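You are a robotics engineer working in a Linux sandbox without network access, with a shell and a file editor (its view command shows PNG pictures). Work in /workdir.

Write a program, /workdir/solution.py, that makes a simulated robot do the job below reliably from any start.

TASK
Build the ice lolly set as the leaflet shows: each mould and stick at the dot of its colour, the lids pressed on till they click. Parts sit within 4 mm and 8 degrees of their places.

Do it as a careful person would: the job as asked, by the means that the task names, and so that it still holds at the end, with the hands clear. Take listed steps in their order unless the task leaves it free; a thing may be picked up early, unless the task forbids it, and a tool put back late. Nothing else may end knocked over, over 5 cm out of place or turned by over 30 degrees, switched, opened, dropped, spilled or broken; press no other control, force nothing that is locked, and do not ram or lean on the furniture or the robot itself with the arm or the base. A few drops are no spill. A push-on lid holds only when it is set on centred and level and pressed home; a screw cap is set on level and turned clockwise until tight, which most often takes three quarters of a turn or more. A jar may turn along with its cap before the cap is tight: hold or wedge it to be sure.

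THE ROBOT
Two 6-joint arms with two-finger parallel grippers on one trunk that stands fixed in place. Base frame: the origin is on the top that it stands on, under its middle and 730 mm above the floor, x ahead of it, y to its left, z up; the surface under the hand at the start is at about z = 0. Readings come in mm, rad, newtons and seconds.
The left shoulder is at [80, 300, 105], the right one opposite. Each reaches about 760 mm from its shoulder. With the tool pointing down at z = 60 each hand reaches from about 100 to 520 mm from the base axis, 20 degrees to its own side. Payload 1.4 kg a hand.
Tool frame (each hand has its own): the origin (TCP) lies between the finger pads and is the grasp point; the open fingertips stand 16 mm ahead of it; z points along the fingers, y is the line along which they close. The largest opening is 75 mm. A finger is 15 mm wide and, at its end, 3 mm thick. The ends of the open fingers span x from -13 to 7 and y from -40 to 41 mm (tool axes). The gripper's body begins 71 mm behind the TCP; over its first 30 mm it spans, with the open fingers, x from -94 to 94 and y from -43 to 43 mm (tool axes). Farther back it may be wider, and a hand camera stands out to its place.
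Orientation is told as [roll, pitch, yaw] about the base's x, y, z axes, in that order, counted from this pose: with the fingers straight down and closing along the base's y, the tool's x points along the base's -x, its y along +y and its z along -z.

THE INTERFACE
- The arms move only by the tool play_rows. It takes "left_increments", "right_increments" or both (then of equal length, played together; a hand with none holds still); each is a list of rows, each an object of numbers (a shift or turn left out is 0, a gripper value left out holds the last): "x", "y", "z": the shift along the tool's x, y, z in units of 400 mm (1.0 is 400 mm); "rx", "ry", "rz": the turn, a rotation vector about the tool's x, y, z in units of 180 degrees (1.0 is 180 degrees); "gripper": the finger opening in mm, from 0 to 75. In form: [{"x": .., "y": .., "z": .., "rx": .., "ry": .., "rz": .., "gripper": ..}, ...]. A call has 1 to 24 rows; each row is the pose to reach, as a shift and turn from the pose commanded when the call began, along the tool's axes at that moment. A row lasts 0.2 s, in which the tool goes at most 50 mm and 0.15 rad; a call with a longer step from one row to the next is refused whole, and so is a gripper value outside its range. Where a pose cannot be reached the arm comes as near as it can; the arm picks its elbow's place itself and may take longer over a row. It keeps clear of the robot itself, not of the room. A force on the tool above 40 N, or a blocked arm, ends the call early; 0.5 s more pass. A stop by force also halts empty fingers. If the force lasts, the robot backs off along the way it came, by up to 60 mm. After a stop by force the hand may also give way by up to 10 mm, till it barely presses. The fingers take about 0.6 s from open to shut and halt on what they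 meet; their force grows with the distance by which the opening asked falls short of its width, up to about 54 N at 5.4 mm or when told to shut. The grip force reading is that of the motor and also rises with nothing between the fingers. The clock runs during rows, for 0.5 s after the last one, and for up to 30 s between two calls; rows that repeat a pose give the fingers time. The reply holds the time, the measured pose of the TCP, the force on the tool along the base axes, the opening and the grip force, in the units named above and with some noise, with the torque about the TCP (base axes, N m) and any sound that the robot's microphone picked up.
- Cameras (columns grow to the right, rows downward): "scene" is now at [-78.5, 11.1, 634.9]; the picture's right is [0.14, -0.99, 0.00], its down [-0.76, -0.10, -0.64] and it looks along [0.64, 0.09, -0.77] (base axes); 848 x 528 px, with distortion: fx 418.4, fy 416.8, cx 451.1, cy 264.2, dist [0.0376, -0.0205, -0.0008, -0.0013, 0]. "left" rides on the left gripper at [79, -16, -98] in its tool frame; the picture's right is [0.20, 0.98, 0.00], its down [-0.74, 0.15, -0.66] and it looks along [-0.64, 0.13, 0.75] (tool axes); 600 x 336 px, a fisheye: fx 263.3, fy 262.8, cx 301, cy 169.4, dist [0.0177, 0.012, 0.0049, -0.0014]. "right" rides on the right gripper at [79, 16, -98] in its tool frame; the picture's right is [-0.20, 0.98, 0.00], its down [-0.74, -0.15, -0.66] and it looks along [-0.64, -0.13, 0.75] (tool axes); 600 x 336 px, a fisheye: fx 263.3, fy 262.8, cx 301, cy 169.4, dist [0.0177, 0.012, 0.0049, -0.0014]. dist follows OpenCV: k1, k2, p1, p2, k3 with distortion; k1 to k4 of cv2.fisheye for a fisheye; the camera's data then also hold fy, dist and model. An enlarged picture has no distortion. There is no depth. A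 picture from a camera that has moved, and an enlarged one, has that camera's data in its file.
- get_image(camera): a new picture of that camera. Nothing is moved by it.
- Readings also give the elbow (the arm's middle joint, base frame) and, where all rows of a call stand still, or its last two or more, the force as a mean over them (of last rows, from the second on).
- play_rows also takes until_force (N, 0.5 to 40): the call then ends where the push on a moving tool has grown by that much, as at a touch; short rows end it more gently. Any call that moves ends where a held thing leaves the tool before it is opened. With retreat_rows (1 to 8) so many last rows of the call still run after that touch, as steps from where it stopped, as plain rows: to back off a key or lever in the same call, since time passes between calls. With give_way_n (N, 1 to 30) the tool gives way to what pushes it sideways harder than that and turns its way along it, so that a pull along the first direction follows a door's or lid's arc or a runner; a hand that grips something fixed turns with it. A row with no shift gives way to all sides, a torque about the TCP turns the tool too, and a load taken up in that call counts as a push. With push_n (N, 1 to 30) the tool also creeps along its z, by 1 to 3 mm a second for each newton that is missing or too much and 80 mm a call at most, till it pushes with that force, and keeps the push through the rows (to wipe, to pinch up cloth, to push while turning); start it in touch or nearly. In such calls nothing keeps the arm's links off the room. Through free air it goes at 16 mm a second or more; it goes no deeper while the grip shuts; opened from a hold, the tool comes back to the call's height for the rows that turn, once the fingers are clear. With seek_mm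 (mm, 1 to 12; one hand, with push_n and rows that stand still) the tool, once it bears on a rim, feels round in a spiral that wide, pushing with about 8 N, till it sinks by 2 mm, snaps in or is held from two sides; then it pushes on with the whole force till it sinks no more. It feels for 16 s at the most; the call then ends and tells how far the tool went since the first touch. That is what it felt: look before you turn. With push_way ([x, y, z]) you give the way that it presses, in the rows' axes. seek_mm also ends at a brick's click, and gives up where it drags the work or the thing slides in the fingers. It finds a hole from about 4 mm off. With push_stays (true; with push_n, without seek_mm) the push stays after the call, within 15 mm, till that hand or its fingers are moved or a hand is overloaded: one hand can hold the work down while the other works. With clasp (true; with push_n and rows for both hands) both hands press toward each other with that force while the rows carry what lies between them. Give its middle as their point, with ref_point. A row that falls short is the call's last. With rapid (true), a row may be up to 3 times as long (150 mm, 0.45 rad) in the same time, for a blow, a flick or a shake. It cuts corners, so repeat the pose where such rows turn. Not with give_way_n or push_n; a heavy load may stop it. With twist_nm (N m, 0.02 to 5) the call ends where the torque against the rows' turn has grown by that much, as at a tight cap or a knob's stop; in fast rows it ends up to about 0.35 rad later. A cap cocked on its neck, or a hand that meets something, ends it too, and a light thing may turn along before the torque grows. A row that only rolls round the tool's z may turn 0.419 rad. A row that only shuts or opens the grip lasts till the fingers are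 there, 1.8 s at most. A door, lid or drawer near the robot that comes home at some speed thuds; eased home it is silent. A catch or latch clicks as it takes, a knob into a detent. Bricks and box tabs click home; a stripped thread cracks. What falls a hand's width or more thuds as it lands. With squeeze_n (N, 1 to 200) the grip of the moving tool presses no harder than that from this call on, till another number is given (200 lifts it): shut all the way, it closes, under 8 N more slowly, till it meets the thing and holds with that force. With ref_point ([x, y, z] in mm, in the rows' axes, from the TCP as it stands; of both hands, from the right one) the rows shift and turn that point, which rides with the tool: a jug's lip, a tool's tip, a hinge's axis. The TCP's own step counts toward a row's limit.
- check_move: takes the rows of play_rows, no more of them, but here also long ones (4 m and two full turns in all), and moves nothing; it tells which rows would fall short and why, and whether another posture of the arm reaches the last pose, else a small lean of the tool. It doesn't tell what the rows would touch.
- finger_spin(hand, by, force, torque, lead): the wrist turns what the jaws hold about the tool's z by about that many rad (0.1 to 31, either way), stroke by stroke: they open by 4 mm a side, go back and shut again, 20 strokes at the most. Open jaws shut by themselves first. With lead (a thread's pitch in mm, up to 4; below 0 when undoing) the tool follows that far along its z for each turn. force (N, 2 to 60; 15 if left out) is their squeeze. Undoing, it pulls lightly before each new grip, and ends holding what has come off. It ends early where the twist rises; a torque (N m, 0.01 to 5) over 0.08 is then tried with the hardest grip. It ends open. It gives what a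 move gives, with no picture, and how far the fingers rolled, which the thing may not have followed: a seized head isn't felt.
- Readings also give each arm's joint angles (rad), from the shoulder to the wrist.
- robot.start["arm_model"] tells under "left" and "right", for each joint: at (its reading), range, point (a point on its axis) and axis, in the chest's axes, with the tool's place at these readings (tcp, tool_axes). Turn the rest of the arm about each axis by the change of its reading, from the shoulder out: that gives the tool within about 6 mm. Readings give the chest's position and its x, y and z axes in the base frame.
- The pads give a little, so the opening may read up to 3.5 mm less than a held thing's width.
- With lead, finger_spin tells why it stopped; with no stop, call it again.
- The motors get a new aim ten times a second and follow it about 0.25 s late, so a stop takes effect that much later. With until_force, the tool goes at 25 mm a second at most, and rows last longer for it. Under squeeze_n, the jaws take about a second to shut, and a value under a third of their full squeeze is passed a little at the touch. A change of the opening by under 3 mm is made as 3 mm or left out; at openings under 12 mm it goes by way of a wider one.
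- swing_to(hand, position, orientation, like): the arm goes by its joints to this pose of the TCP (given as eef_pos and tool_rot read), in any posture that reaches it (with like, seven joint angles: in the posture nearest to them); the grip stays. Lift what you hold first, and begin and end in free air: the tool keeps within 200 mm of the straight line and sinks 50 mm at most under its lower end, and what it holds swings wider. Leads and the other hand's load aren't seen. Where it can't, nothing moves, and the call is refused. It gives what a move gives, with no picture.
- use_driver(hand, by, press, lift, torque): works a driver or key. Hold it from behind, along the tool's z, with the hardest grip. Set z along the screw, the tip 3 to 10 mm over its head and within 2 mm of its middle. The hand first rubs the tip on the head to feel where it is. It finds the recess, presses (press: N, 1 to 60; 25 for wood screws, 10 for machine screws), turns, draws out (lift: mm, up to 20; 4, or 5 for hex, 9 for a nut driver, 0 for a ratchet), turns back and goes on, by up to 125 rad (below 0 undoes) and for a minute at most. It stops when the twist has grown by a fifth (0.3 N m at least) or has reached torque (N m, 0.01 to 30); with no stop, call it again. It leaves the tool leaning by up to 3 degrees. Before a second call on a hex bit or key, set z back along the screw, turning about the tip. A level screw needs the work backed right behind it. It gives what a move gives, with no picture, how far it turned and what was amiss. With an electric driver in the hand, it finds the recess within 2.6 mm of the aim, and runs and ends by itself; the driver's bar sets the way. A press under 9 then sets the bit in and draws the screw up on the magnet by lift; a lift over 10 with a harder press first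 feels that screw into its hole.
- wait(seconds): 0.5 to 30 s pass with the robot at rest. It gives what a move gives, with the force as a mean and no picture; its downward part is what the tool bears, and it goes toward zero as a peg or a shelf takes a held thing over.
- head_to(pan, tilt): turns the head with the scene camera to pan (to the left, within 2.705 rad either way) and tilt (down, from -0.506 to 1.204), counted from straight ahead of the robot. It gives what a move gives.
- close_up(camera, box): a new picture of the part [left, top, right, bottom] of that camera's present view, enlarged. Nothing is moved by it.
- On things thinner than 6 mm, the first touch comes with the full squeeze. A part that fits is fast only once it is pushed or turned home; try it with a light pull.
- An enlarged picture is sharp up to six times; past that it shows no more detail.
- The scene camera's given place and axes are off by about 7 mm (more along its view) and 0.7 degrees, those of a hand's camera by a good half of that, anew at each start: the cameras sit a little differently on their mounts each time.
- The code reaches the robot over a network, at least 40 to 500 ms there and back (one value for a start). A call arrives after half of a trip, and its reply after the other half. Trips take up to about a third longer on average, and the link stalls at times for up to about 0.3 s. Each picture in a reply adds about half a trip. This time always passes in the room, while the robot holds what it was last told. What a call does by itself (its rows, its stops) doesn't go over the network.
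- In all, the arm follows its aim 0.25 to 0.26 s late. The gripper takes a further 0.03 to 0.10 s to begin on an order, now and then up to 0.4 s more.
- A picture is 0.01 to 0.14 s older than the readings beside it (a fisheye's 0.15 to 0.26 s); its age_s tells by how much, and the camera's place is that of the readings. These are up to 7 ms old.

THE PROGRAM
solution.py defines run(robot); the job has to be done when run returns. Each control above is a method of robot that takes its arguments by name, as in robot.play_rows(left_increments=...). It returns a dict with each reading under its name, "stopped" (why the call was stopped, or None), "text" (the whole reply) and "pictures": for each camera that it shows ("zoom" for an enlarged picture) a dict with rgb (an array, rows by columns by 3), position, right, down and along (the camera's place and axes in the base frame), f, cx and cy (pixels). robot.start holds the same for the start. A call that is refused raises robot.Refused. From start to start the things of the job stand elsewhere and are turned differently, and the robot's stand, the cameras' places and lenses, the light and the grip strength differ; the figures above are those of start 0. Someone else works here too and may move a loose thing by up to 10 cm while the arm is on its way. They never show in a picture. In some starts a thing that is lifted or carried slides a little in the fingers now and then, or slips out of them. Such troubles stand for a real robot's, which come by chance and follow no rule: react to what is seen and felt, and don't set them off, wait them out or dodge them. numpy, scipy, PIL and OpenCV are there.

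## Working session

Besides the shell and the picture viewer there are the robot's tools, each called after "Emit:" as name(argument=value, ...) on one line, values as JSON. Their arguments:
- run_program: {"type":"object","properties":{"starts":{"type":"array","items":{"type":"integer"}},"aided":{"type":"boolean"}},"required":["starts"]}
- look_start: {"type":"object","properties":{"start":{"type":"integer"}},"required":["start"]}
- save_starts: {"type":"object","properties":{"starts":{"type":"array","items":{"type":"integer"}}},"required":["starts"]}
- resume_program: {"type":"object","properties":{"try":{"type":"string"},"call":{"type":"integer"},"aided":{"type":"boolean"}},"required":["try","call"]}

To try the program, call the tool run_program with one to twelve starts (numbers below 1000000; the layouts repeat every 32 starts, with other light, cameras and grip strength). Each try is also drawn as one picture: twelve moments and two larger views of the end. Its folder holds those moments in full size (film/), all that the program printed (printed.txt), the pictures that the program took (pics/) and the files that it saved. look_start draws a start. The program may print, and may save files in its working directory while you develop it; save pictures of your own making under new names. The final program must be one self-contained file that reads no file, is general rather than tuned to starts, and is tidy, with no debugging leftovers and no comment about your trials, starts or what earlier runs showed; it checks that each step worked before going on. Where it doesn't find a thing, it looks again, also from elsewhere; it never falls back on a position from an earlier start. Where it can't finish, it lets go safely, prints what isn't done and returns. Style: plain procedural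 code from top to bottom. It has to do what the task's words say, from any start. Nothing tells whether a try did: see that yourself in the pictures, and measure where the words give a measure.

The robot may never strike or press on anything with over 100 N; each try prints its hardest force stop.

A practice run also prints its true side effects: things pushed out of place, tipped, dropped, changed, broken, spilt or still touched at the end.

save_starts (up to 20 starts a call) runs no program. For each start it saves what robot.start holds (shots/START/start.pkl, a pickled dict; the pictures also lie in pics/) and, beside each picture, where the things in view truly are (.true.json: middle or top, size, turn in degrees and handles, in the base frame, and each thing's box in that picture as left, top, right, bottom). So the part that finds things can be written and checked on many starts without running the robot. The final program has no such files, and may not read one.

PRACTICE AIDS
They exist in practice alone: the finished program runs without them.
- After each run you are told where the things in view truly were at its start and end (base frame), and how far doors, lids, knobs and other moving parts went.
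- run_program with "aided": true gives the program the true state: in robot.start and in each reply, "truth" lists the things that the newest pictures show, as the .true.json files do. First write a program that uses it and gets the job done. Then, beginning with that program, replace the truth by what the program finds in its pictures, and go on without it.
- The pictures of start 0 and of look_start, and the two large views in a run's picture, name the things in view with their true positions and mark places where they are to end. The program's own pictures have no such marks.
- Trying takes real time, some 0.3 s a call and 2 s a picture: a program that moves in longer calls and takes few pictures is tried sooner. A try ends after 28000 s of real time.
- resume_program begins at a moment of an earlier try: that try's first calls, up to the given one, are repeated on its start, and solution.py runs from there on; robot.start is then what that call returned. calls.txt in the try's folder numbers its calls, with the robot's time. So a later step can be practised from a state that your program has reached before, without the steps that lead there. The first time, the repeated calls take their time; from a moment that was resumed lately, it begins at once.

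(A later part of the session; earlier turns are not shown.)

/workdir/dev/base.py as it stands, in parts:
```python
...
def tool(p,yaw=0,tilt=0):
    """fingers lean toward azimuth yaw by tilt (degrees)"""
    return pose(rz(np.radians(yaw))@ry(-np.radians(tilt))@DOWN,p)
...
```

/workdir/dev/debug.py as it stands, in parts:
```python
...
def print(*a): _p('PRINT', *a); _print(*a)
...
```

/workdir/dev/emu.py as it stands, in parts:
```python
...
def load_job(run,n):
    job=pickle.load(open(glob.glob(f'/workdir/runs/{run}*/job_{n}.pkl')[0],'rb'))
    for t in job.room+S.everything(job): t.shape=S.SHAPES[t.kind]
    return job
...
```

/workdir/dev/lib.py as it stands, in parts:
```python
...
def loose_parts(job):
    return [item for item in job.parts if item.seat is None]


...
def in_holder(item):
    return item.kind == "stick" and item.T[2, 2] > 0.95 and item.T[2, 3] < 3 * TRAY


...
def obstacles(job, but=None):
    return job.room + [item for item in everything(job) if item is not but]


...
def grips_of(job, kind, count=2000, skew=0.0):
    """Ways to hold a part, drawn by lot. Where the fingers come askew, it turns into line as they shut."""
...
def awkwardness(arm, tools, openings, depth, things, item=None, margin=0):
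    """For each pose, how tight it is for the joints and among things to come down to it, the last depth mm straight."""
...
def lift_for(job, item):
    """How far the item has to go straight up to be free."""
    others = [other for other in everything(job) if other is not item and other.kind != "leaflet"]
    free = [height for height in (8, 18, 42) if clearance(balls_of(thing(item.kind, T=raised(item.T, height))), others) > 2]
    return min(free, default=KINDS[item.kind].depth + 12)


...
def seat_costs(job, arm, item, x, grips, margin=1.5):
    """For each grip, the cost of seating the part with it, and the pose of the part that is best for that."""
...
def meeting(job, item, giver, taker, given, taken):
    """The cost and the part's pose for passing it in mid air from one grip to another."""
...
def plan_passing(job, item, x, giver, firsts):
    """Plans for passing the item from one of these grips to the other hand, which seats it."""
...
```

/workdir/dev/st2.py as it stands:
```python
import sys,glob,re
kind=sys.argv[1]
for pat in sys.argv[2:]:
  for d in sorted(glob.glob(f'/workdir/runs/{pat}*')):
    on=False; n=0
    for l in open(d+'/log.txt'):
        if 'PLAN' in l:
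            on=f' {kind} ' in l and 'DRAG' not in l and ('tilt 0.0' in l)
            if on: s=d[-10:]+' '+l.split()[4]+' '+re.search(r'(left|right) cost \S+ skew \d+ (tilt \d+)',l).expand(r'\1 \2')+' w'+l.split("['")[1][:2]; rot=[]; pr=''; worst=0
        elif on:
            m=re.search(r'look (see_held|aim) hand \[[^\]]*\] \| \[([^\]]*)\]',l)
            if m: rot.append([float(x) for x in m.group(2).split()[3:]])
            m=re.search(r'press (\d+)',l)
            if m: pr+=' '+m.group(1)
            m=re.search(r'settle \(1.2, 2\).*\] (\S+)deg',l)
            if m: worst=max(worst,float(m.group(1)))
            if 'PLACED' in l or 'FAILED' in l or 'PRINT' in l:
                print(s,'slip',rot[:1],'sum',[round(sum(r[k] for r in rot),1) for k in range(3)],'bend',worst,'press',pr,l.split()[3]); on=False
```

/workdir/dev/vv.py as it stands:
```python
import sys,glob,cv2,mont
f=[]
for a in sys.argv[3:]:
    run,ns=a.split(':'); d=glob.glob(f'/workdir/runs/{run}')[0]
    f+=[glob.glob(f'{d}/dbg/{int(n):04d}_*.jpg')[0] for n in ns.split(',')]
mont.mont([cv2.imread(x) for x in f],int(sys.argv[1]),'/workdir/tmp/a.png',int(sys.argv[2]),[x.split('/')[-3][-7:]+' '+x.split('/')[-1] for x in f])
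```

View /workdir/tmp/a.png

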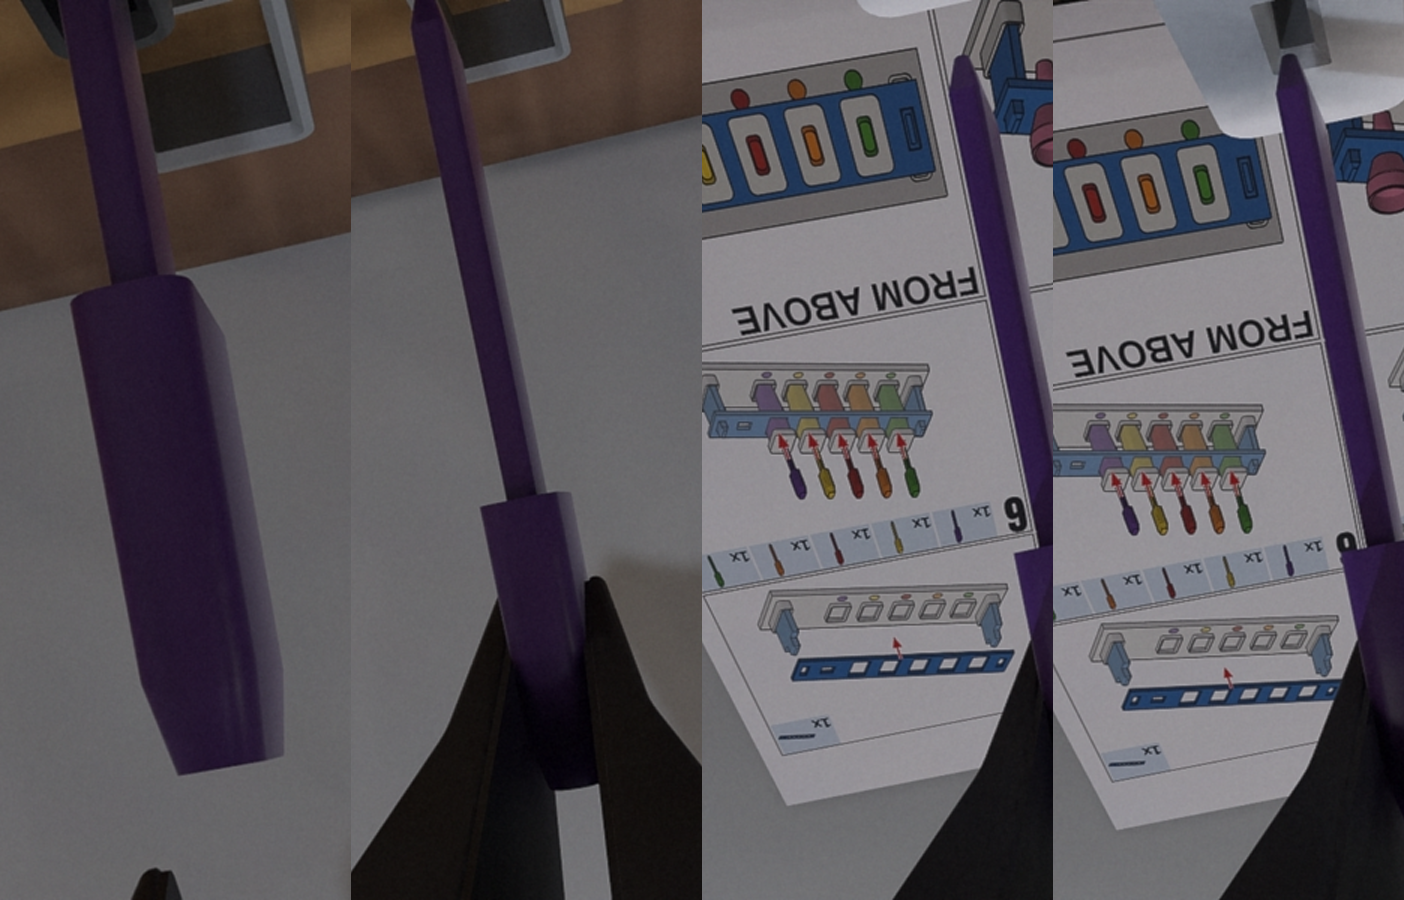

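```bash
cd /workdir; for r in 044_start81 044_start82 043_start69 044_start80; do echo == $r; n=$(grep -n "PLAN purple stick" runs/$r/log.txt | head -1 | cut -d: -f1); sed -n "$n,+22p" runs/$r/log.txt | cut -c1-200; done
```

```text
== 044_start81
[548 746s 621r] PLAN purple stick [278.9 294.6  58. ] yaw 0.2 tilt 0.0 m 0.88/141 x 60 right cost 3.7 skew 0 tilt 57 ['10 [ 0.  -8.6 84.1] [ 0.   0.8 -0.5]'] 
[548 746s 621r]     route left 47 gaps 33 33 75 [ 0.  -0.6  1.2  1.4  0.   0. ]
[549 753s 622r]     route right 86 gaps 80 25 25 [1.1 0.8 1.  0.4 0.4 0.2]
[552 761s 626r]     settle (3, 2) x 1 z 130.1 left [-2.   0.5  1.2] 0.2deg F [2.4 3.6 0.6]
[554 761s 627r]   look come_to hand [-1.5 -3.  -2.5 -0.2 -0.4  0.4] | [-0.4 -0.  -0.1 -0.   0.2 -0.8] | stick 0.71/264
[555 764s 628r]     settle (1.5, 3) x 1 z 116.8 left [-1.3  0.3  0.5] 0.3deg F [4.5 8.5 1.4]
[556 765s 629r]     settle (1.1, 4) x 1 z 92.8 left [-0.5  0.6  0.6] 0.2deg F [ 0.  -3.4  0.8]
[557 769s 631r]     fingers 0 45 -> 9.2 40.2
[560 771s 635r]   look see_held hand [-2.  -1.3 -0.6 -0.1  0.   0. ] | [-1.5 -0.5  0.7  2.7  0.7  2.1] | stick 0.64/342
[561 771s 639r]     route right 52 gaps -4 -4 21 [ 0.9  0.   1.8  0.7 -0.8 -0.7]
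[564 780s 656r] FAILED purple stick [377.1 -27.5 166.1] yaw -90.5 tilt 4.5 m 0.65/346 off [-22.6  -3.4  81.1]
[564 780s 656r] PRINT Trying again: the stand is not to be seen
[567 783s 660r]   look see_held hand [-0.1 -0.1 -0.4  0.1  0.  -0.1] | [-0.3 -0.4  1.   2.6 -8.   3.2] | stick 0.79/155
[567 783s 660r]     route right 14 gaps 21 20 20 [ 0.8  0.   1.7  0.7 -0.5 -0.5]
[570 786s 667r] FAILED purple stick [383.8 -28.2 165.9] yaw -87.0 tilt 4.6 m 0.79/155 off [-19.    6.5  80.9]
[570 786s 667r] PRINT Trying again: the stand is not to be seen
[573 790s 671r]   look see_held hand [-0.3  1.6 -0.4 -0.2  0.1  0. ] | [ 0.6  0.3 -1.   0.8 -0.5  0.6] | stick 0.77/268
[573 790s 672r]     route right 12 gaps 22 20 20 [ 0.8  0.   1.7  0.8 -0.5 -0.5]
[576 794s 681r] FAILED purple stick [371.1 -39.6 160.4] yaw -88.7 tilt 2.3 m 0.76/275 off [-2.9 -5.8 75.4]
[576 794s 681r] PRINT Trying again: the stand is not to be seen
[579 797s 683r]   look see_held hand [-0.6  0.4 -0.8 -0.2  0.  -0.1] | [ 0.7  0.6 -1.7  1.2  2.7  0.3] | stick 0.80/256
[579 797s 692r]     route right 46 gaps 16 16 46 [ 1.2 -0.   2.   0.3  0.2  0.2]
[582 812s 700r]     settle (1.5, 3) x 2 z 86.6 left [ 0.3 -0.1  0.3] 0.1deg F [-0.2  1.7  0.5]
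== 044_start82
[639 710s 717r] PLAN purple stick [282.3 287.3  58. ] yaw -0.6 tilt 0.0 m 0.89/134 x 60 right cost 3.6 skew 0 tilt 60 ['10 [ 0.  -9.6 84.2] [ 0.   0.9 -0.5]'] 
[639 710s 717r]     route left 45 gaps 30 30 75 [ 0.  -0.6  1.2  1.4  0.   0. ]
[640 715s 719r]     route right 84 gaps 80 21 21 [1.1 0.7 1.1 0.3 0.4 0.2]
[643 724s 723r]     settle (3, 2) x 1 z 130.2 left [ 1.4 -0.6  0.1] 0.1deg F [2.  4.3 2. ]
[645 724s 724r]   look come_to hand [-4.2  0.3 -1.4  0.   0.1  0.2] | [ 0.1 -0.3  0.1  0.1  0.1 -0.2] | stick 0.71/238
[646 725s 725r]     settle (1.5, 3) x 1 z 117.1 left [ 0.8 -0.3  1.5] 0.2deg F [1.3 0.6 1.2]
[647 726s 726r]     settle (1.1, 4) x 1 z 93.1 left [ 0.5 -0.1  0.1] 0.3deg F [0.5 1.  1.6]
[648 728s 726r]     fingers 0 45 -> 9.2 41.1
[651 730s 730r]   look see_held hand [-1.4 -1.2 -1.6  0.   0.1  0.1] | [-1.3 -0.6 -1.   1.9 -0.7  1.3] | stick 0.61/314
[654 733s 734r]     settle (1.5, 2) x 2 z 89.6 left [3.1 3.3 1.2] 0.9deg F [0.  0.6 0.5]
[655 735s 735r]     fingers 19.0 -> 19.2 0.1
[658 736s 738r]   look leave hand [-0.6 -1.6  0.2  0.2  0.2  0.3] | [-1.9 -0.9 -0.2 -0.1  1.6 -2.9] | stick 0.99/265
[658 736s 738r] PRINT Trying again: the purple stick jams in its holder and lifts the tray
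[659 738s 739r]     route right 84 gaps 19 19 80 [ 0.  -0.6  1.2  1.4  0.   0. ]
[663 746s 744r] PLAN purple stick [280.6 285.9  58. ] yaw -2.1 tilt 0.0 m 0.99/265 x 60 right cost 3.9 skew 0 tilt 57 ['10 [ 0.  -7.  83.2] [ 0.   0.8 -0.5]'] 
[663 746s 744r]     route right 85 gaps 80 18 18 [1.1 0.8 1.  0.4 0.3 0.2]
[666 754s 747r]     settle (3, 2) x 1 z 129.2 left [0.8 0.3 3.6] 0.1deg F [0.1 2.8 1.9]
[668 754s 749r]   look come_to hand [-4.7  0.2 -1.6 -0.2 -0.6  0.8] | [ 0.6  0.   0.1  0.2  0.4 -1.3] | stick 0.80/241
[669 756s 750r]     settle (1.5, 3) x 1 z 116.3 left [-0.6  0.3 -0.2] 0.2deg F [2.8 3.3 1.5]
[670 757s 750r]     settle (1.1, 4) x 1 z 92.3 left [-0.8  0.5 -1. ] 0.2deg F [2.5 3.  0.4]
[671 758s 751r]     fingers 0 45 -> 9.2 42.7
[674 760s 755r]   look see_held hand [-0.7 -0.5  0.1  0.1  0.2  0.2] | [-0.  -0.6  0.2  1.9  0.1  1.6] | stick 0.98/304
[674 760s 755r]     route right 49 gaps 7 7 19 [ 0.8 -0.1  1.9  0.5 -0.6 -0.5]
== 043_start69
[545 592s 553r] PLAN purple stick [277.8 290.6  58. ] yaw -0.4 tilt 0.0 m 0.93/146 x 60 right cost 3.9 skew 0 tilt 64 ['10 [ 0.  -8.9 83.2] [ 0.   0.9 -0.4]'] 
[545 592s 553r]     route left 49 gaps 33 33 80 [ 0.  -0.6  1.2  1.4  0.   0. ]
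[546 597s 555r]     route right 85 gaps 75 25 25 [1.1 0.7 1.1 0.2 0.4 0.2]
[549 605s 558r]     settle (3, 2) x 1 z 129.2 left [-0.5  1.1  1.7] 0.3deg F [1.3 1.9 2.4]
[551 605s 560r]   look come_to hand [-2.5  1.8 -0.1  0.  -0.1  0.1] | [-1.4 -0.6  0.2 -0.4  1.8 -7.9] | stick 0.91/261
[552 606s 561r]     settle (1.5, 3) x 1 z 116.4 left [-1.2  0.6  0.9] 0.3deg F [ 1.   0.5 -0.7]
[553 608s 561r]     settle (1.1, 4) x 1 z 92.4 left [-0.1  0.2  1.7] 0.3deg F [ 0.4 -0.2  1.4]
[554 609s 562r]     fingers 0 45 -> 9.4 49.7
[557 611s 566r]   look see_held hand [-0.4 -1.4 -2.1 -0.  -0.1  0.1] | [-1.7  0.4  1.   3.6  0.8  1.7] | stick 0.52/335
[557 611s 566r]     route right 63 gaps -2 -2 21 [ 0.9 -0.1  1.9  0.5 -0.9 -0.7]
[561 618s 584r] FAILED purple stick [374.  -34.9 183.4] yaw -95.2 tilt 13.3 m 0.54/228 off [-44.3   6.7  98.4]
[561 618s 584r] PRINT Trying again: the stand is not to be seen
[564 620s 589r]   look see_held hand [ 0.  -0.2 -0.2 -0.1  0.1 -0.1] | [ 0.3  1.5  5.   0.6 -8.3  2.6] | stick 0.44/199
[564 620s 595r]     route right 41 gaps 76 32 45 [ 1.1 -0.   1.8  1.1 -0.1 -0.4]
[568 638s 615r]     settle (1.5, 3) x 3 z 99.8 left [-35.1 -49.5 -49.9] 13.5deg F [-5.7  2.8 19.3]
[571 644s 620r]     settle (1, 3) x 3 z 91.8 left [-32.2 -51.1 -48.7] 13.1deg F [-6.5  0.7 18.6]
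[572 645s 622r]     fingers 19.0 -> 18.3 9.2
[575 647s 627r]   look leave hand [-0.3 -0.6 -0.4 -0.   0.   0.1] | [-2.1 -2.1 -0.   0.4 -0.1 -0.1] | stick 0.03/329
[575 647s 627r] FORGET leave purple stick [165.1 -32.   49. ] yaw -52.1 tilt 0.4 m 0.03/329
[576 647s 627r] FORGET forget_the_gone yellow stick [385.9 289.8  58. ] yaw -0.4 tilt 0.0 m 0.98/136
[576 647s 627r] FORGET forget_the_gone red stick [493.9 288.9  58. ] yaw -0.4 tilt 0.0 m 0.98/155
[576 647s 628r] FORGET forget_the_gone green stick [438.2 289.3  58. ] yaw -0.4 tilt 0.0 m 1.00/136
[576 647s 628r]     route right 44 gaps 57 57 73 [ 0.  -0.6  1.2  1.4  0.   0. ]
== 044_start80
[596 666s 680r] PLAN purple stick [247.8 342.2  58. ] yaw -0.4 tilt 0.0 m 0.96/142 x 60 left cost 2.4 skew 0 tilt 30 ['10 [ 0.  -4.5 84.9] [ 0.   0.5 -0.9]'] 
[596 666s 680r]     route left 35 gaps 32 24 24 [-0.  -0.4  2.1  1.5  0.5  1.6]
[598 671s 681r]     settle (3, 2) x 1 z 130.9 left [ 0.5 -1.2 -0.2] 0.2deg F [-0.2 -0.3  1.9]
[600 671s 683r]   look come_to hand [ 0.7  0.1 -1.1  0.1 -0.2 -0.3] | [-0.3 -0.5  0.1 -0.   0.2  0. ] | stick 0.84/262
[602 673s 683r]     settle (1.5, 3) x 2 z 118.0 left [ 0.9 -0.4 -0.1] 0.2deg F [ 0.   0.9 -1.7]
[603 675s 684r]     settle (1.1, 4) x 1 z 94.0 left [ 0.2 -0.4 -0.2] 0.1deg F [-0.4  0.2  1.1]
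[604 676s 685r]     fingers 0 45 -> 9.2 39.7
[607 678s 688r]   look see_held hand [ 1.9  0.3 -0.  -0.1  0.1 -0.2] | [ 0.   1.2  0.1 -0.4 -0.1 -0.7] | stick 0.74/297
[607 678s 688r]     route left 70 gaps 13 13 21 [-0.9  0.4  1.1  1.3  0.4  0.8]
[611 685s 695r]   stand [ 0.2  0.3  0.  -0.   0.  -0.1] 0.26
[613 685s 697r]   look aim hand [-2.8 -2.2 -1.4 -0.1 -0.2 -0.4] | [-0.2  0.1  0.3 -0.4 -0.2 -0.7] [-0.2 -0.1  0.   0.  -0.   0.1] | stick 0.85/176 base 0.83/49 deck 0.93/868 mould 0.78/25 mould 0.62/4
[615 688s 699r]     settle (2, 2) x 2 z 194.1 left [1.8 0.5 1.9] 0.4deg F [-1.8  3.4 -3.9]
[618 691s 700r]     settle (1.2, 3) x 3 z 185.1 left [-0.8  2.3 -0.5] 0.3deg F [-2.7  3.4 -1.8]
[620 691s 703r]   look aim hand [ 0.1  0.5 -0.1  0.1 -0.1  0.1] | [-0.  -0.   0.5 -0.6 -2.  -0.1] [ 0.1 -0.3  0.   0.  -0.   0. ] | stick 0.96/143 base 0.70/64 deck 0.94/832 mould 0.87/27 mould 0.52/5
[622 694s 705r]     settle (1.2, 3) x 2 z 185.5 left [-0.6  0.5  2. ] 0.2deg F [-0.3  1.6 -0.5]
[624 694s 707r]   look aim hand [ 0.1 -0.  -0.1  0.1  0.1  0.1] | [-0.  -0.1  0.3 -0.3 -0.7  0. ] [-0. -0.  0.  0. -0.  0.] | stick 0.94/123 base 0.59/85 deck 0.89/916 mould 0.74/40 mould 0.57/61 lid 
[627 697s 709r]     settle (0.9, 7) x 3 z 182.8 left [-0.1  0.3 -1.2] 0.1deg F [ 1.2 -3.5  1.5]
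[629 699s 711r]     settle (1.2, 2) x 2 z 165.3 left [-2.5  2.2 -7. ] 1.5deg F [-0.1 -0.7  4.9]
[631 700s 713r]     press 4 moved [0.1 0.9 0.5] high 7.0 clicks 5
[633 703s 716r]     press 8 moved [-0.2  1.  -3.2] high 3.8 clicks 5
[635 706s 719r]     settle (1.2, 2) x 2 z 127.3 left [ -5.4   1.7 -29.3] 3.8deg F [-2.   0.4 11.7]
[637 709s 722r]     press 4 moved [0.  1.2 1.4] high -7.8 clicks 5
[639 712s 725r]     press 8 moved [-0.8  0.2 -3.5] high -11.4 clicks 5
```

```bash
cd /workdir/dev; cat > z3.py <<'EOF'
from emu import *
for run,n in (('044_start78',589),('044_start80',594),('044_start71',562)):
    job=load_job(run,n); item=[t for t in S.loose_parts(job) if (t.kind,t.colour)==('stick','purple')][0]
    print(run,item.T[:3,3])
    for arm in job.arms.values():
        g=S.grips_of(job,'stick',8000)
        tools=item.T@g.coming
        pc=S.awkwardness(arm,tools,g.opening,S.lift_for(job,item),S.obstacles(job,item),item)
        sc=S.seat_costs(job,arm,item,60,g)[0]
        for w in (24,10,12):
            ax=0 if w!=10 else 1
            t=np.degrees(np.arctan2(tools[:,ax,2],-tools[:,2,2]))
            up=tools[:,ax,0]*0
            row=[];row2=[]
            for a in range(-40,91,10):
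                m=(g.width==w)&(np.abs(t-a)<5)
                row.append(f'{pc[m].min():4.1f}' if m.any() else '   -'); row2.append(f'{sc[m].min():4.1f}' if m.any() else '   -')
            print(arm.hand[0],w,'pick',*row); print('     seat',*row2)
print('         ',*[f'{a:4d}' for a in range(-40,91,10)])
EOF
python3 z3.py
```

```text
044_start78 [287.6 291.9   9. ]
l 24 pick  inf  inf  inf  0.9  0.4  0.3  0.4  0.8  inf  inf  inf  inf  inf  inf
     seat  0.8  2.4  inf  inf  inf  inf  inf  2.8  0.8  0.8  inf  inf  inf  inf
l 10 pick  inf  0.8  0.6  0.5  0.5  0.5  0.6  0.8  1.1  inf  inf  inf  inf  inf
     seat  1.7  inf  inf  inf  inf  inf  inf  inf  1.7  1.1  1.2  1.6  2.1  2.7
l 12 pick  inf  inf  inf  inf  inf  inf  inf  inf  inf  inf  inf  inf  inf  inf
     seat  inf  inf  inf  inf  inf  inf  inf  inf  inf  inf  inf  inf  inf  inf
r 24 pick  inf  inf  inf  inf  inf  inf  inf  inf  inf  inf  inf  inf  inf  inf
     seat  0.8  0.9  1.6  inf  inf  inf  1.8  0.9  0.8  0.9  1.3  1.8  2.6  inf
r 10 pick  inf  inf  inf  inf  inf  inf  inf  inf  inf  0.7  0.2  0.2  0.2  inf
     seat  0.5  0.5  0.9  inf  inf  inf  0.9  0.6  0.6  0.7  1.0  1.4  2.0  2.6
r 12 pick  inf  inf  inf  inf  inf  inf  inf  inf  inf  inf  inf  inf  inf  inf
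     seat  inf  inf  inf  inf  inf  inf  inf  inf  inf  inf  inf  inf  inf  inf
044_start80 [247.7 342.2   9. ]
l 24 pick  inf  inf  inf  0.9  0.6  0.6  1.0  inf  inf  inf  inf  inf  inf  inf
     seat  0.6  0.6  1.0  inf  inf  inf  1.1  0.6  0.6  0.8  inf  inf  inf  inf
l 10 pick  inf  inf  1.1  0.8  0.6  0.6  0.6  0.8  1.0  1.6  inf  inf  inf  inf
     seat  0.7  0.7  1.6  inf  inf  inf  2.0  0.7  0.8  0.8  1.1  1.7  2.2  2.9
l 12 pick  inf  inf  inf  inf  inf  inf  inf  inf  inf  inf  inf  inf  inf  inf
     seat  inf  inf  inf  inf  inf  inf  inf  inf  inf  inf  inf  inf  inf  inf
r 24 pick  inf  inf  inf  inf  inf  inf  inf  inf  inf  inf  inf  inf  inf  inf
     seat  0.7  0.7  1.0  inf  inf  inf  1.3  0.7  0.6  0.9  1.2  1.6  2.0  2.6
r 10 pick  inf  inf  inf  inf  inf  inf  inf  inf  inf  inf  0.3  0.2  0.2  inf
     seat  0.7  0.7  1.5  inf  inf  inf  1.4  0.7  0.7  0.8  1.1  1.5  2.1  2.9
r 12 pick  inf  inf  inf  inf  inf  inf  inf  inf  inf  inf  inf  inf  inf  inf
     seat  inf  inf  inf  inf  inf  inf  inf  inf  inf  inf  inf  inf  inf  inf
044_start71 [268. 289.   9.]
l 24 pick  inf  inf  inf  1.6  0.5  0.4  0.4  1.0  inf  inf  inf  inf  inf  inf
     seat  1.3  inf  inf  inf  inf  inf  inf  inf  1.3  1.0  inf  inf  inf  inf
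l 10 pick  2.5  1.3  0.9  0.8  0.8  0.8  1.0  1.7  inf  inf  inf  inf  inf  inf
     seat  1.6  inf  inf  inf  inf  inf  inf  inf  1.4  1.0  1.1  1.5  1.9  2.4
l 12 pick  inf  inf  inf  inf  inf  inf  inf  inf  inf  inf  inf  inf  inf  inf
     seat  inf  inf  inf  inf  inf  inf  inf  inf  inf  inf  inf  inf  inf  inf
r 24 pick  inf  inf  inf  inf  inf  inf  inf  inf  inf  inf  inf  inf  inf  inf
     seat  1.0  1.1  1.5  inf  inf  inf  1.4  1.1  1.0  1.0  1.2  1.8  2.4  inf
r 10 pick  inf  inf  inf  inf  inf  inf  inf  inf  inf  0.3  0.2  0.2  0.2  inf
     seat  0.6  0.6  1.4  inf  inf  inf  1.2  0.6  0.6  0.7  1.0  1.4  1.9  2.4
r 12 pick  inf  inf  inf  inf  inf  inf  inf  inf  inf  inf  inf  inf  inf  inf
     seat  inf  inf  inf  inf  inf  inf  inf  inf  inf  inf  inf  inf  inf  inf
           -40  -30  -20  -10    0   10   20   30   40   50   60   70   80   90
```

```bash
cd /workdir/dev; python3 vv.py 2 950 044_start81:554,560 044_start82:645,651 043_start69:551,557
```

```text
(no output)
```

View /workdir/tmp/a.png

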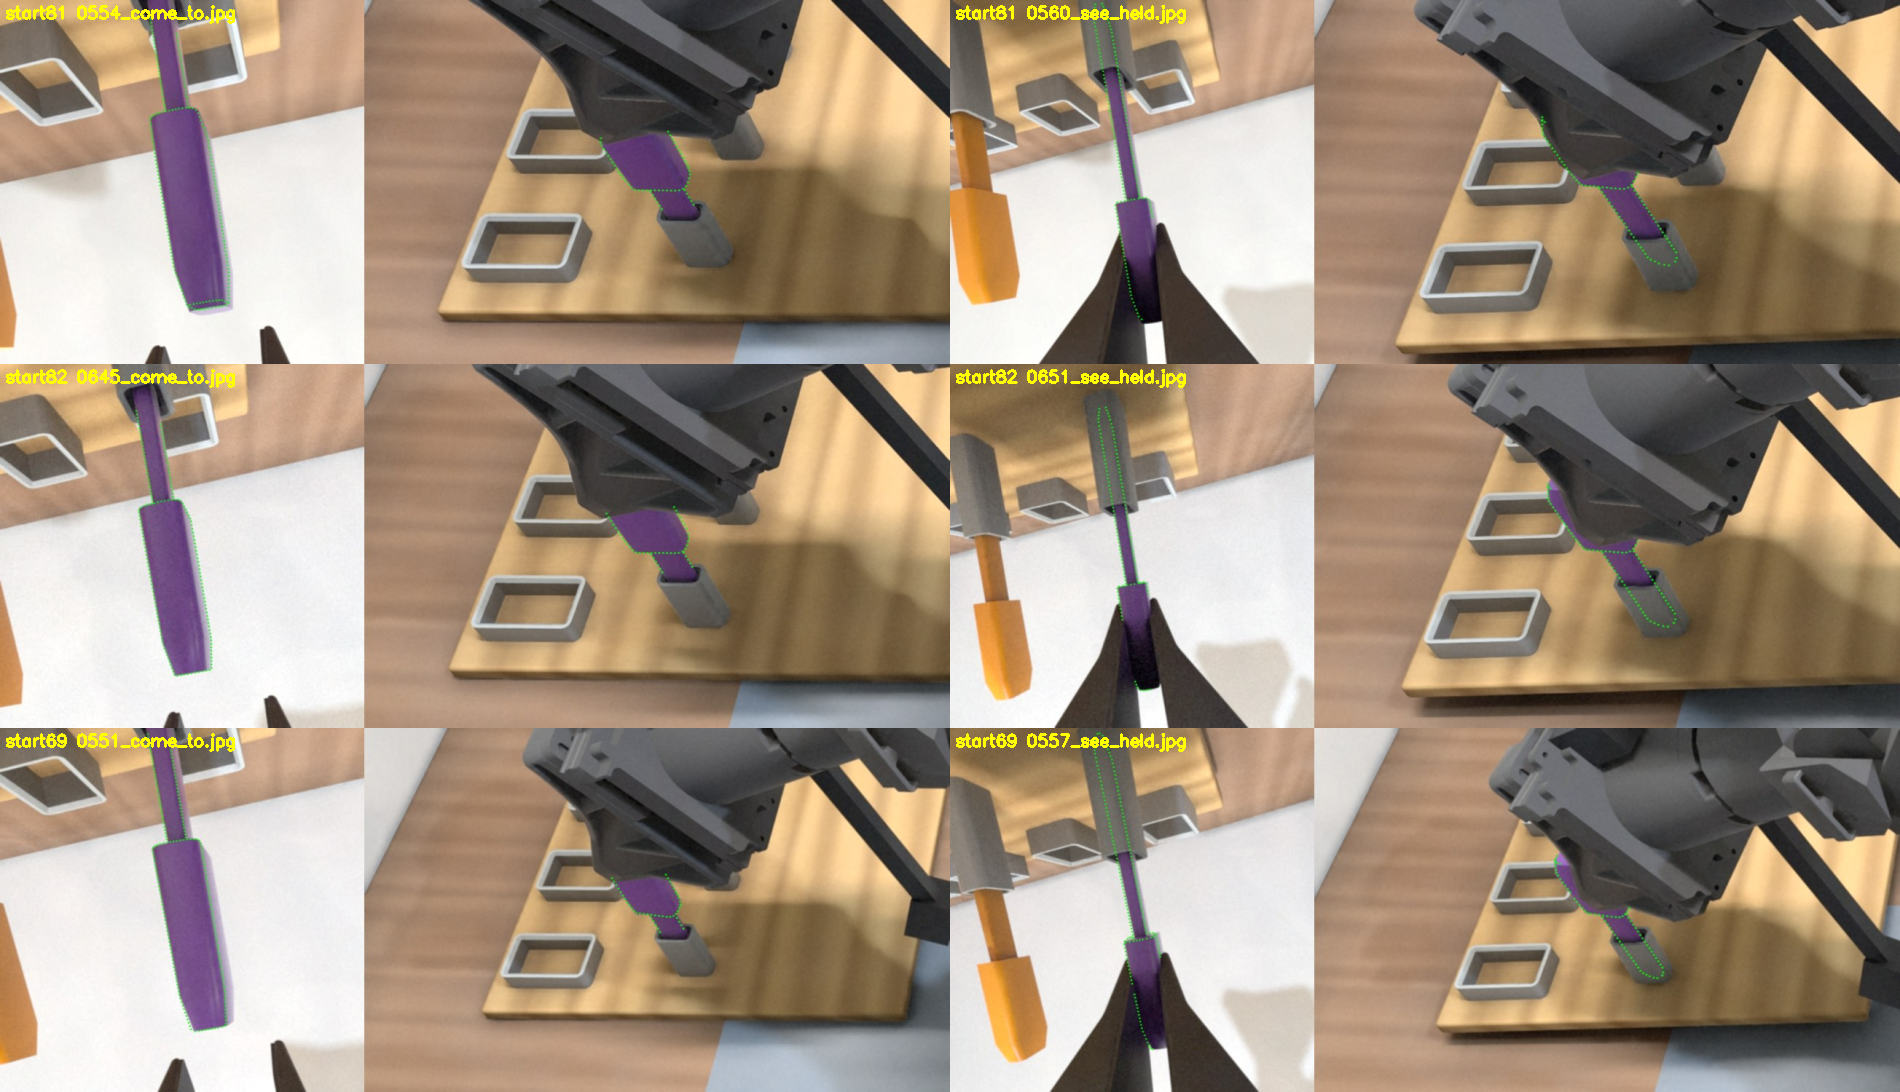

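```bash
cd /workdir/dev; cat > z4.py <<'EOF'
from emu import *
old=S.picks_for
def picks_for(job,arm,item,grips):
    if S.in_holder(item): grips=grips[grips.width==24]
    return old(job,arm,item,grips)
S.picks_for=picks_for
for run,n in (('044_start78',589),('044_start80',594),('044_start71',562),('044_start69',592)):
    job=load_job(run,n); item=[t for t in S.loose_parts(job) if (t.kind,t.colour)==('stick','purple')][0]
    arm=job.arms['left']
    for cnt in (2000,40000):
        picks=S.picks_for(job,arm,item,S.grips_of(job,'stick',cnt))
        P=S.plan_passing(job,item,60,arm,picks[:100])
        print(run,cnt,len(picks))
        for p in P: print(f'   {p.cost:.1f}',[f'{g.width:.0f} {g.tool[:3, 3]} {np.round(g.tool[:3, 2],2)}' for g in (p.grip,p.second)],p.meeting[:3,3],np.round(p.meeting[:3,2],2))
EOF
python3 z4.py; grep -h "PLAN.*stick.*meet" ../runs/0[34]*/log.txt | cut -c1-260
```

```text
044_start78 2000 25
044_start78 40000 562
044_start80 2000 17
044_start80 40000 441
044_start71 2000 23
044_start71 40000 515
044_start69 2000 22
044_start69 40000 546
[803 821s 849r] PLAN purple stick [224.8 105.3   4.5] yaw 85.9 tilt 87.5 m 0.93/242 x 60 left cost 5.7 skew 0 tilt 2 ['12 [-12.7   0.   45. ] [ 1.   0.  -0.1]', '24 [ 4.2  0.  90.4] [-0.6  0.  -0.8]'] meet
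[1071 1076s 1100r] PLAN purple stick [ 130.7 -191.     4.5] yaw -49.3 tilt 87.5 m 0.80/255 x 60 right cost 6.8 skew 0 tilt 15 ['12 [-12.9   0.   41.2] [1.  0.  0.2]', '24 [ 6.5  0.  88.4] [-0.5  0.  -0.9]'] meet
[1084 1100s 1113r] PLAN purple stick [ 128.1 -188.8    4.8] yaw -49.2 tilt 90.8 m 0.90/226 x 60 right cost 6.7 skew 1 tilt 15 ['12 [-12.6   0.   40.5] [1.  0.  0.3]', '24 [ 7.5  0.  87.8] [-0.6  0.  -0.8]'] meet
[1097 1121s 1127r] PLAN purple stick [ 127.6 -188.5    5. ] yaw -49.1 tilt 90.8 m 0.89/212 x 60 right cost 7.0 skew 0 tilt 15 ['12 [-13.    0.   40.4] [1.  0.  0.3]', '24 [ 7.7  0.  89.3] [-0.5  0.  -0.8]'] meet
[1111 1144s 1142r] PLAN purple stick [ 127.1 -188.5    5.1] yaw -49.1 tilt 90.7 m 0.90/207 x 60 right cost 7.7 skew 11 tilt 14 ['12 [-12.9   0.   40.5] [1.  0.  0.3]', '24 [ 7.5  0.  88.4] [-0.6  0.  -0.8]'] meet
[1123 1163s 1156r] PLAN purple stick [ 127.6 -189.1    5.2] yaw -49.3 tilt 90.8 m 0.88/217 x 60 right cost 6.8 skew 5 tilt 21 ['12 [-12.6   0.   39.2] [0.9 0.  0.4]', '10 [ 0.   8.  87.5] [ 0.  -0.6 -0.8]'] meet
```

```bash
cd /workdir; rm -rf src_bak5; cp -r src src_bak5; cat dev/ed.py; cat dev/b.sh; grep -n "def in_holder" -A45 src/p5_survey.py; python3 dev/st2.py stick 044 | awk '{print}' | cut -c1-150 | tail -52
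```

```text
import glob,re
def rep(old,new,count=1):
    hits=[f for f in sorted(glob.glob('/workdir/src/p*.py'))+['/workdir/dev/debug.py'] if old in open(f).read()]
    assert len(hits)==1,(old[:60],hits)
    s=open(hits[0]).read(); assert count!=1 or s.count(old)==1,(old[:60],s.count(old))
    open(hits[0],'w').write(s.replace(old,new))
def fn(text):
    """replace the top-level function named in the LAST def of text by text"""
    name=re.findall(r'^def (\w+)\(',text,re.M)[-1]
    for f in sorted(glob.glob('/workdir/src/p*.py')):
        s=open(f).read(); m=re.search(r'^def '+name+r'\(.*?(?=^\S|\Z)',s,re.M|re.S)
        if m:
            open(f,'w').write(s[:m.start()]+text.strip('\n')+'\n\n\n'+s[m.end():]); return
    raise KeyError(name)
def drop(name):
    for f in sorted(glob.glob('/workdir/src/p*.py')):
        s=open(f).read(); m=re.search(r'^def '+name+r'\(.*?(?=^\S|\Z)',s,re.M|re.S)
        if m: open(f,'w').write(s[:m.start()]+s[m.end():]); return
    raise KeyError(name)
#!/bin/bash
cd /workdir; echo "${1:-{\}}" > dev/cfg.json; python3 - <<'P'
import glob,ast
s=''.join(open(f).read() for f in sorted(glob.glob('src/p*.py')))+open('dev/debug.py').read().replace('CFGTEXT',open('dev/cfg.json').read().strip())
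ast.parse(s); open('solution.py','w').write(s)
P
cat dev/cfg.json
199:def in_holder(item):
200-    return item.kind == "stick" and item.T[2, 2] > 0.95 and item.T[2, 3] < 3 * TRAY
201-
202-
203-def find_stick_tray(job):
204-    """Finds this tray by its grey holders, which the sticks lead to, and squares the sticks to it; says whether it could."""
205-    sticks = sorted(filter(in_holder, loose_parts(job)), key=lambda stick: stick.T[0, 3])
206-    before = [tray for tray in job.fixtures if tray.kind == "stick tray"]
207-    starts, scene = [tray.T for tray in before], [item for item in everything(job) if item.kind != "stick tray"]
208-    if sticks:
209-        first, last = middle_of(sticks[0]), middle_of(sticks[-1])
210-        along = last - first if len(sticks) > 1 else sticks[0].T[:3, 0] * sticks[0].T[0, 0]
211-        starts += list(pose((*first[:2], TRAY), Z * heading(along)) @ slide(X, HOLDER_PITCH * np.arange(len(sticks) - 3, 3)))
212-    if not starts:
213-        return False
214-    trials = [thing("stick tray", "grey", T) for T in starts]
215-    view = close_view(job, "scene", np.vstack([corners_of(tray) for tray in trials]))
216-    for tray in trials:
217-        fit([view], [tray], [freedom([tray], tray.T, spread(8, 0.01, 0.002, 4))], scene, (4, 3, 2, 1.2, 0.7, 0.4), (8, 5))
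218-    tray = max(trials, key=lambda tray: tray.support - gap_between(tray.T, starts[0])[0])
219-    if plain_to_see(tray) or not before:
220-        job.fixtures = [item for item in job.fixtures if item.kind != "stick tray"] + [tray]
221-        for stick in sticks:
222-            stick.T = tray.T @ slide(X, HOLDER_PITCH * round(carry(inv(tray.T), middle_of(stick))[0] / HOLDER_PITCH))
223-    return plain_to_see(tray)
224-
225-
226-def find_trays(job, view):
227-    """Puts the trays where the things on them show them to be, and these things on their level."""
228-    for item in job.parts:
229-        if in_holder(item):
230-            bring_down(view, item, TRAY)
231-        if item.kind == "deck":
232-            bring_down(view, item, RAILS)
233-            yaw = (heading(item.T[:3, 0]) + np.pi / 2) % np.pi - np.pi / 2
234-            job.fixtures.append(thing("deck tray", T=pose((*middle_of(item)[:2], RAILS), Z * yaw)))
235-    find_stick_tray(job)
236-    for item in job.parts:
237-        put_on_its_level(job, view, item)
238-
239-
240-def resting(kind, colour, rest, yaw, place):
241-    """A thing that rests this way on a level face, its middle above this place."""
242-    item = thing(kind, colour, spin(Z, yaw) @ rest)
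243-    item.T = pose(place - (*middle_of(item)[:2], corners_of(item)[:, 2].min())) @ item.T
244-    item.sunk = KINDS[kind].sunk if rest[2, 2] > 0.999 else -1
44_start69 purple right tilt 62 w10 slip [[3.8, -0.2, 2.6]] sum [5.7, -0.5, 2.8] bend 6.9 press  4 8 13 FAILED
44_start69 yellow left tilt 41 w24 slip [[0.1, 0.1, 0.4]] sum [0.2, 0.8, 0.3] bend 0.3 press  FAILED
44_start69 red left tilt 39 w24 slip [[-0.4, 1.0, 0.6]] sum [0.3, 1.8, 1.3] bend 0.2 press  PLACED
44_start69 orange left tilt 40 w24 slip [[-0.1, 1.0, 0.3]] sum [0.1, 0.5, 0.4] bend 0.3 press  PLACED
44_start69 green left tilt 48 w24 slip [[-0.1, 0.1, 0.2]] sum [0.1, 0.3, 0.5] bend 0.3 press  PLACED
44_start71 purple right tilt 57 w10 slip [[2.9, 0.2, 1.6]] sum [3.2, 0.1, 1.9] bend 0.7 press  PLACED
44_start71 yellow left tilt 48 w24 slip [[0.5, 0.8, -0.5]] sum [0.7, 0.9, -0.2] bend 0.4 press  PLACED
44_start71 red left tilt 37 w24 slip [[-0.3, 0.4, 0.2]] sum [-0.2, 0.5, 0.4] bend 0.4 press  PLACED
44_start71 orange left tilt 37 w24 slip [[-0.2, 1.7, -0.1]] sum [-0.1, 0.7, 0.3] bend 0.2 press  PLACED
44_start71 green left tilt 41 w24 slip [[0.3, -0.4, 0.1]] sum [0.5, -0.7, 0.5] bend 0.4 press  PLACED
44_start76 purple right tilt 62 w10 slip [[3.9, -0.3, 2.2]] sum [5.0, -0.8, 2.5] bend 0.1 press  PLACED
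44_start76 yellow left tilt 37 w24 slip [[-0.8, 0.3, 0.8]] sum [-0.2, 0.3, 1.6] bend 0.2 press  PLACED
44_start76 red left tilt 33 w24 slip [[0.2, 0.6, 0.1]] sum [-0.2, 0.8, -0.6] bend 0.3 press  PLACED
44_start76 orange left tilt 33 w24 slip [[0.8, 1.9, 0.0]] sum [0.7, 0.4, 0.8] bend 0.4 press  PLACED
44_start76 green left tilt 34 w24 slip [[0.3, 1.8, 0.2]] sum [0.4, 0.0, 1.2] bend 0.2 press  PLACED
44_start77 purple right tilt 61 w10 slip [[4.3, 0.4, 2.6]] sum [5.4, 0.1, 3.0] bend 1.4 press  4 PLACED
44_start77 yellow left tilt 40 w24 slip [[0.4, 1.3, 0.1]] sum [0.0, 1.3, -0.2] bend 0.5 press  PLACED
44_start77 red left tilt 36 w24 slip [[0.1, 0.9, 0.1]] sum [-0.1, 1.4, -0.1] bend 0.2 press  PLACED
44_start77 orange left tilt 32 w24 slip [[-0.2, 0.7, 0.2]] sum [0.0, 0.2, 1.0] bend 0.6 press  PLACED
44_start77 green left tilt 32 w24 slip [[0.2, 2.3, 0.3]] sum [0.3, 0.2, 0.9] bend 0.4 press  PLACED
44_start78 purple right tilt 61 w10 slip [[4.0, 0.1, 1.8]] sum [5.7, 1.7, 2.7] bend 6.7 press  4 8 13 FAILED
44_start78 yellow left tilt 40 w24 slip [[0.3, -0.0, 0.3]] sum [-0.2, 0.5, -0.2] bend 0.4 press  PLACED
44_start78 red left tilt 35 w24 slip [[0.6, -0.2, -0.5]] sum [1.0, -0.2, 1.1] bend 0.4 press  PLACED
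44_start78 orange left tilt 34 w24 slip [[0.7, 1.6, -0.1]] sum [0.4, 0.3, 0.3] bend 0.4 press  PLACED
44_start78 green left tilt 35 w24 slip [[0.1, 1.1, 0.2]] sum [0.4, -0.1, 1.1] bend 0.3 press  PLACED
44_start78 purple right tilt 54 w10 slip [] sum [0, 0, 0] bend 0 press  PRINT
44_start78 purple right tilt 53 w10 slip [] sum [0, 0, 0] bend 0 press  PRINT
44_start78 purple right tilt 55 w10 slip [] sum [0, 0, 0] bend 0 press  PRINT
44_start79 purple right tilt 59 w10 slip [[2.8, -0.1, 1.9]] sum [3.5, -0.2, 2.5] bend 0.6 press  PLACED
44_start79 yellow left tilt 36 w24 slip [[1.5, 0.4, -0.8]] sum [1.9, 0.8, 0.2] bend 0.2 press  PLACED
44_start79 red left tilt 38 w24 slip [[0.6, 0.1, -0.6]] sum [1.4, 0.9, 0.2] bend 0.3 press  PLACED
44_start79 orange left tilt 39 w24 slip [[0.7, 1.0, -0.5]] sum [0.7, 0.4, -0.5] bend 0.3 press  PLACED
44_start79 green left tilt 45 w24 slip [[0.4, 0.0, -0.4]] sum [0.6, 0.3, -0.2] bend 0.3 press  PLACED
44_start80 purple left tilt 30 w10 slip [[-0.4, -0.1, -0.7]] sum [-1.7, -1.0, -1.9] bend 4.2 press  4 8 4 8 13 4 8 13 4 8 13 4 8 4 8 13 FAILED
44_start80 yellow left tilt 29 w24 slip [[0.7, -0.3, -0.7]] sum [0.9, -0.1, -0.3] bend 0.4 press  PLACED
44_start80 red left tilt 31 w24 slip [[0.6, 0.0, -1.1]] sum [1.2, 0.4, -0.0] bend 0.5 press  PLACED
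44_start80 orange left tilt 19 w10 slip [[0.6, -0.1, 0.4]] sum [0.6, -0.2, 0.5] bend 0.2 press  PLACED
44_start80 green left tilt 30 w24 slip [[0.3, 0.4, -0.4]] sum [0.2, 0.4, -0.0] bend 0.3 press  PLACED
44_start81 purple right tilt 57 w10 slip [[2.7, 0.7, 2.1]] sum [2.7, 0.7, 2.1] bend 0 press  FAILED
44_start82 purple right tilt 60 w10 slip [[1.9, -0.7, 1.3]] sum [1.9, -0.7, 1.3] bend 0 press  PRINT
44_start82 purple right tilt 57 w10 slip [[1.9, 0.1, 1.6]] sum [2.8, 0.3, 2.0] bend 0.3 press  PLACED
44_start82 yellow left tilt 45 w24 slip [[0.7, 1.1, -0.0]] sum [-0.0, 1.4, -0.7] bend 0.3 press  PLACED
44_start82 red left tilt 38 w24 slip [[0.3, 0.3, 0.2]] sum [0.6, 0.6, 0.7] bend 0.3 press  PLACED
44_start82 orange left tilt 39 w24 slip [[0.4, 1.3, 0.1]] sum [0.4, 0.5, 0.9] bend 2.4 press  4 8 PLACED
44_start82 green left tilt 40 w24 slip [[0.0, 1.1, 0.4]] sum [0.3, -0.1, 1.5] bend 0.4 press  PLACED
44_start83 purple right tilt 58 w10 slip [[4.3, -0.2, 2.2]] sum [6.2, 0.5, 3.3] bend 6.3 press  4 4 8 13 FAILED
```

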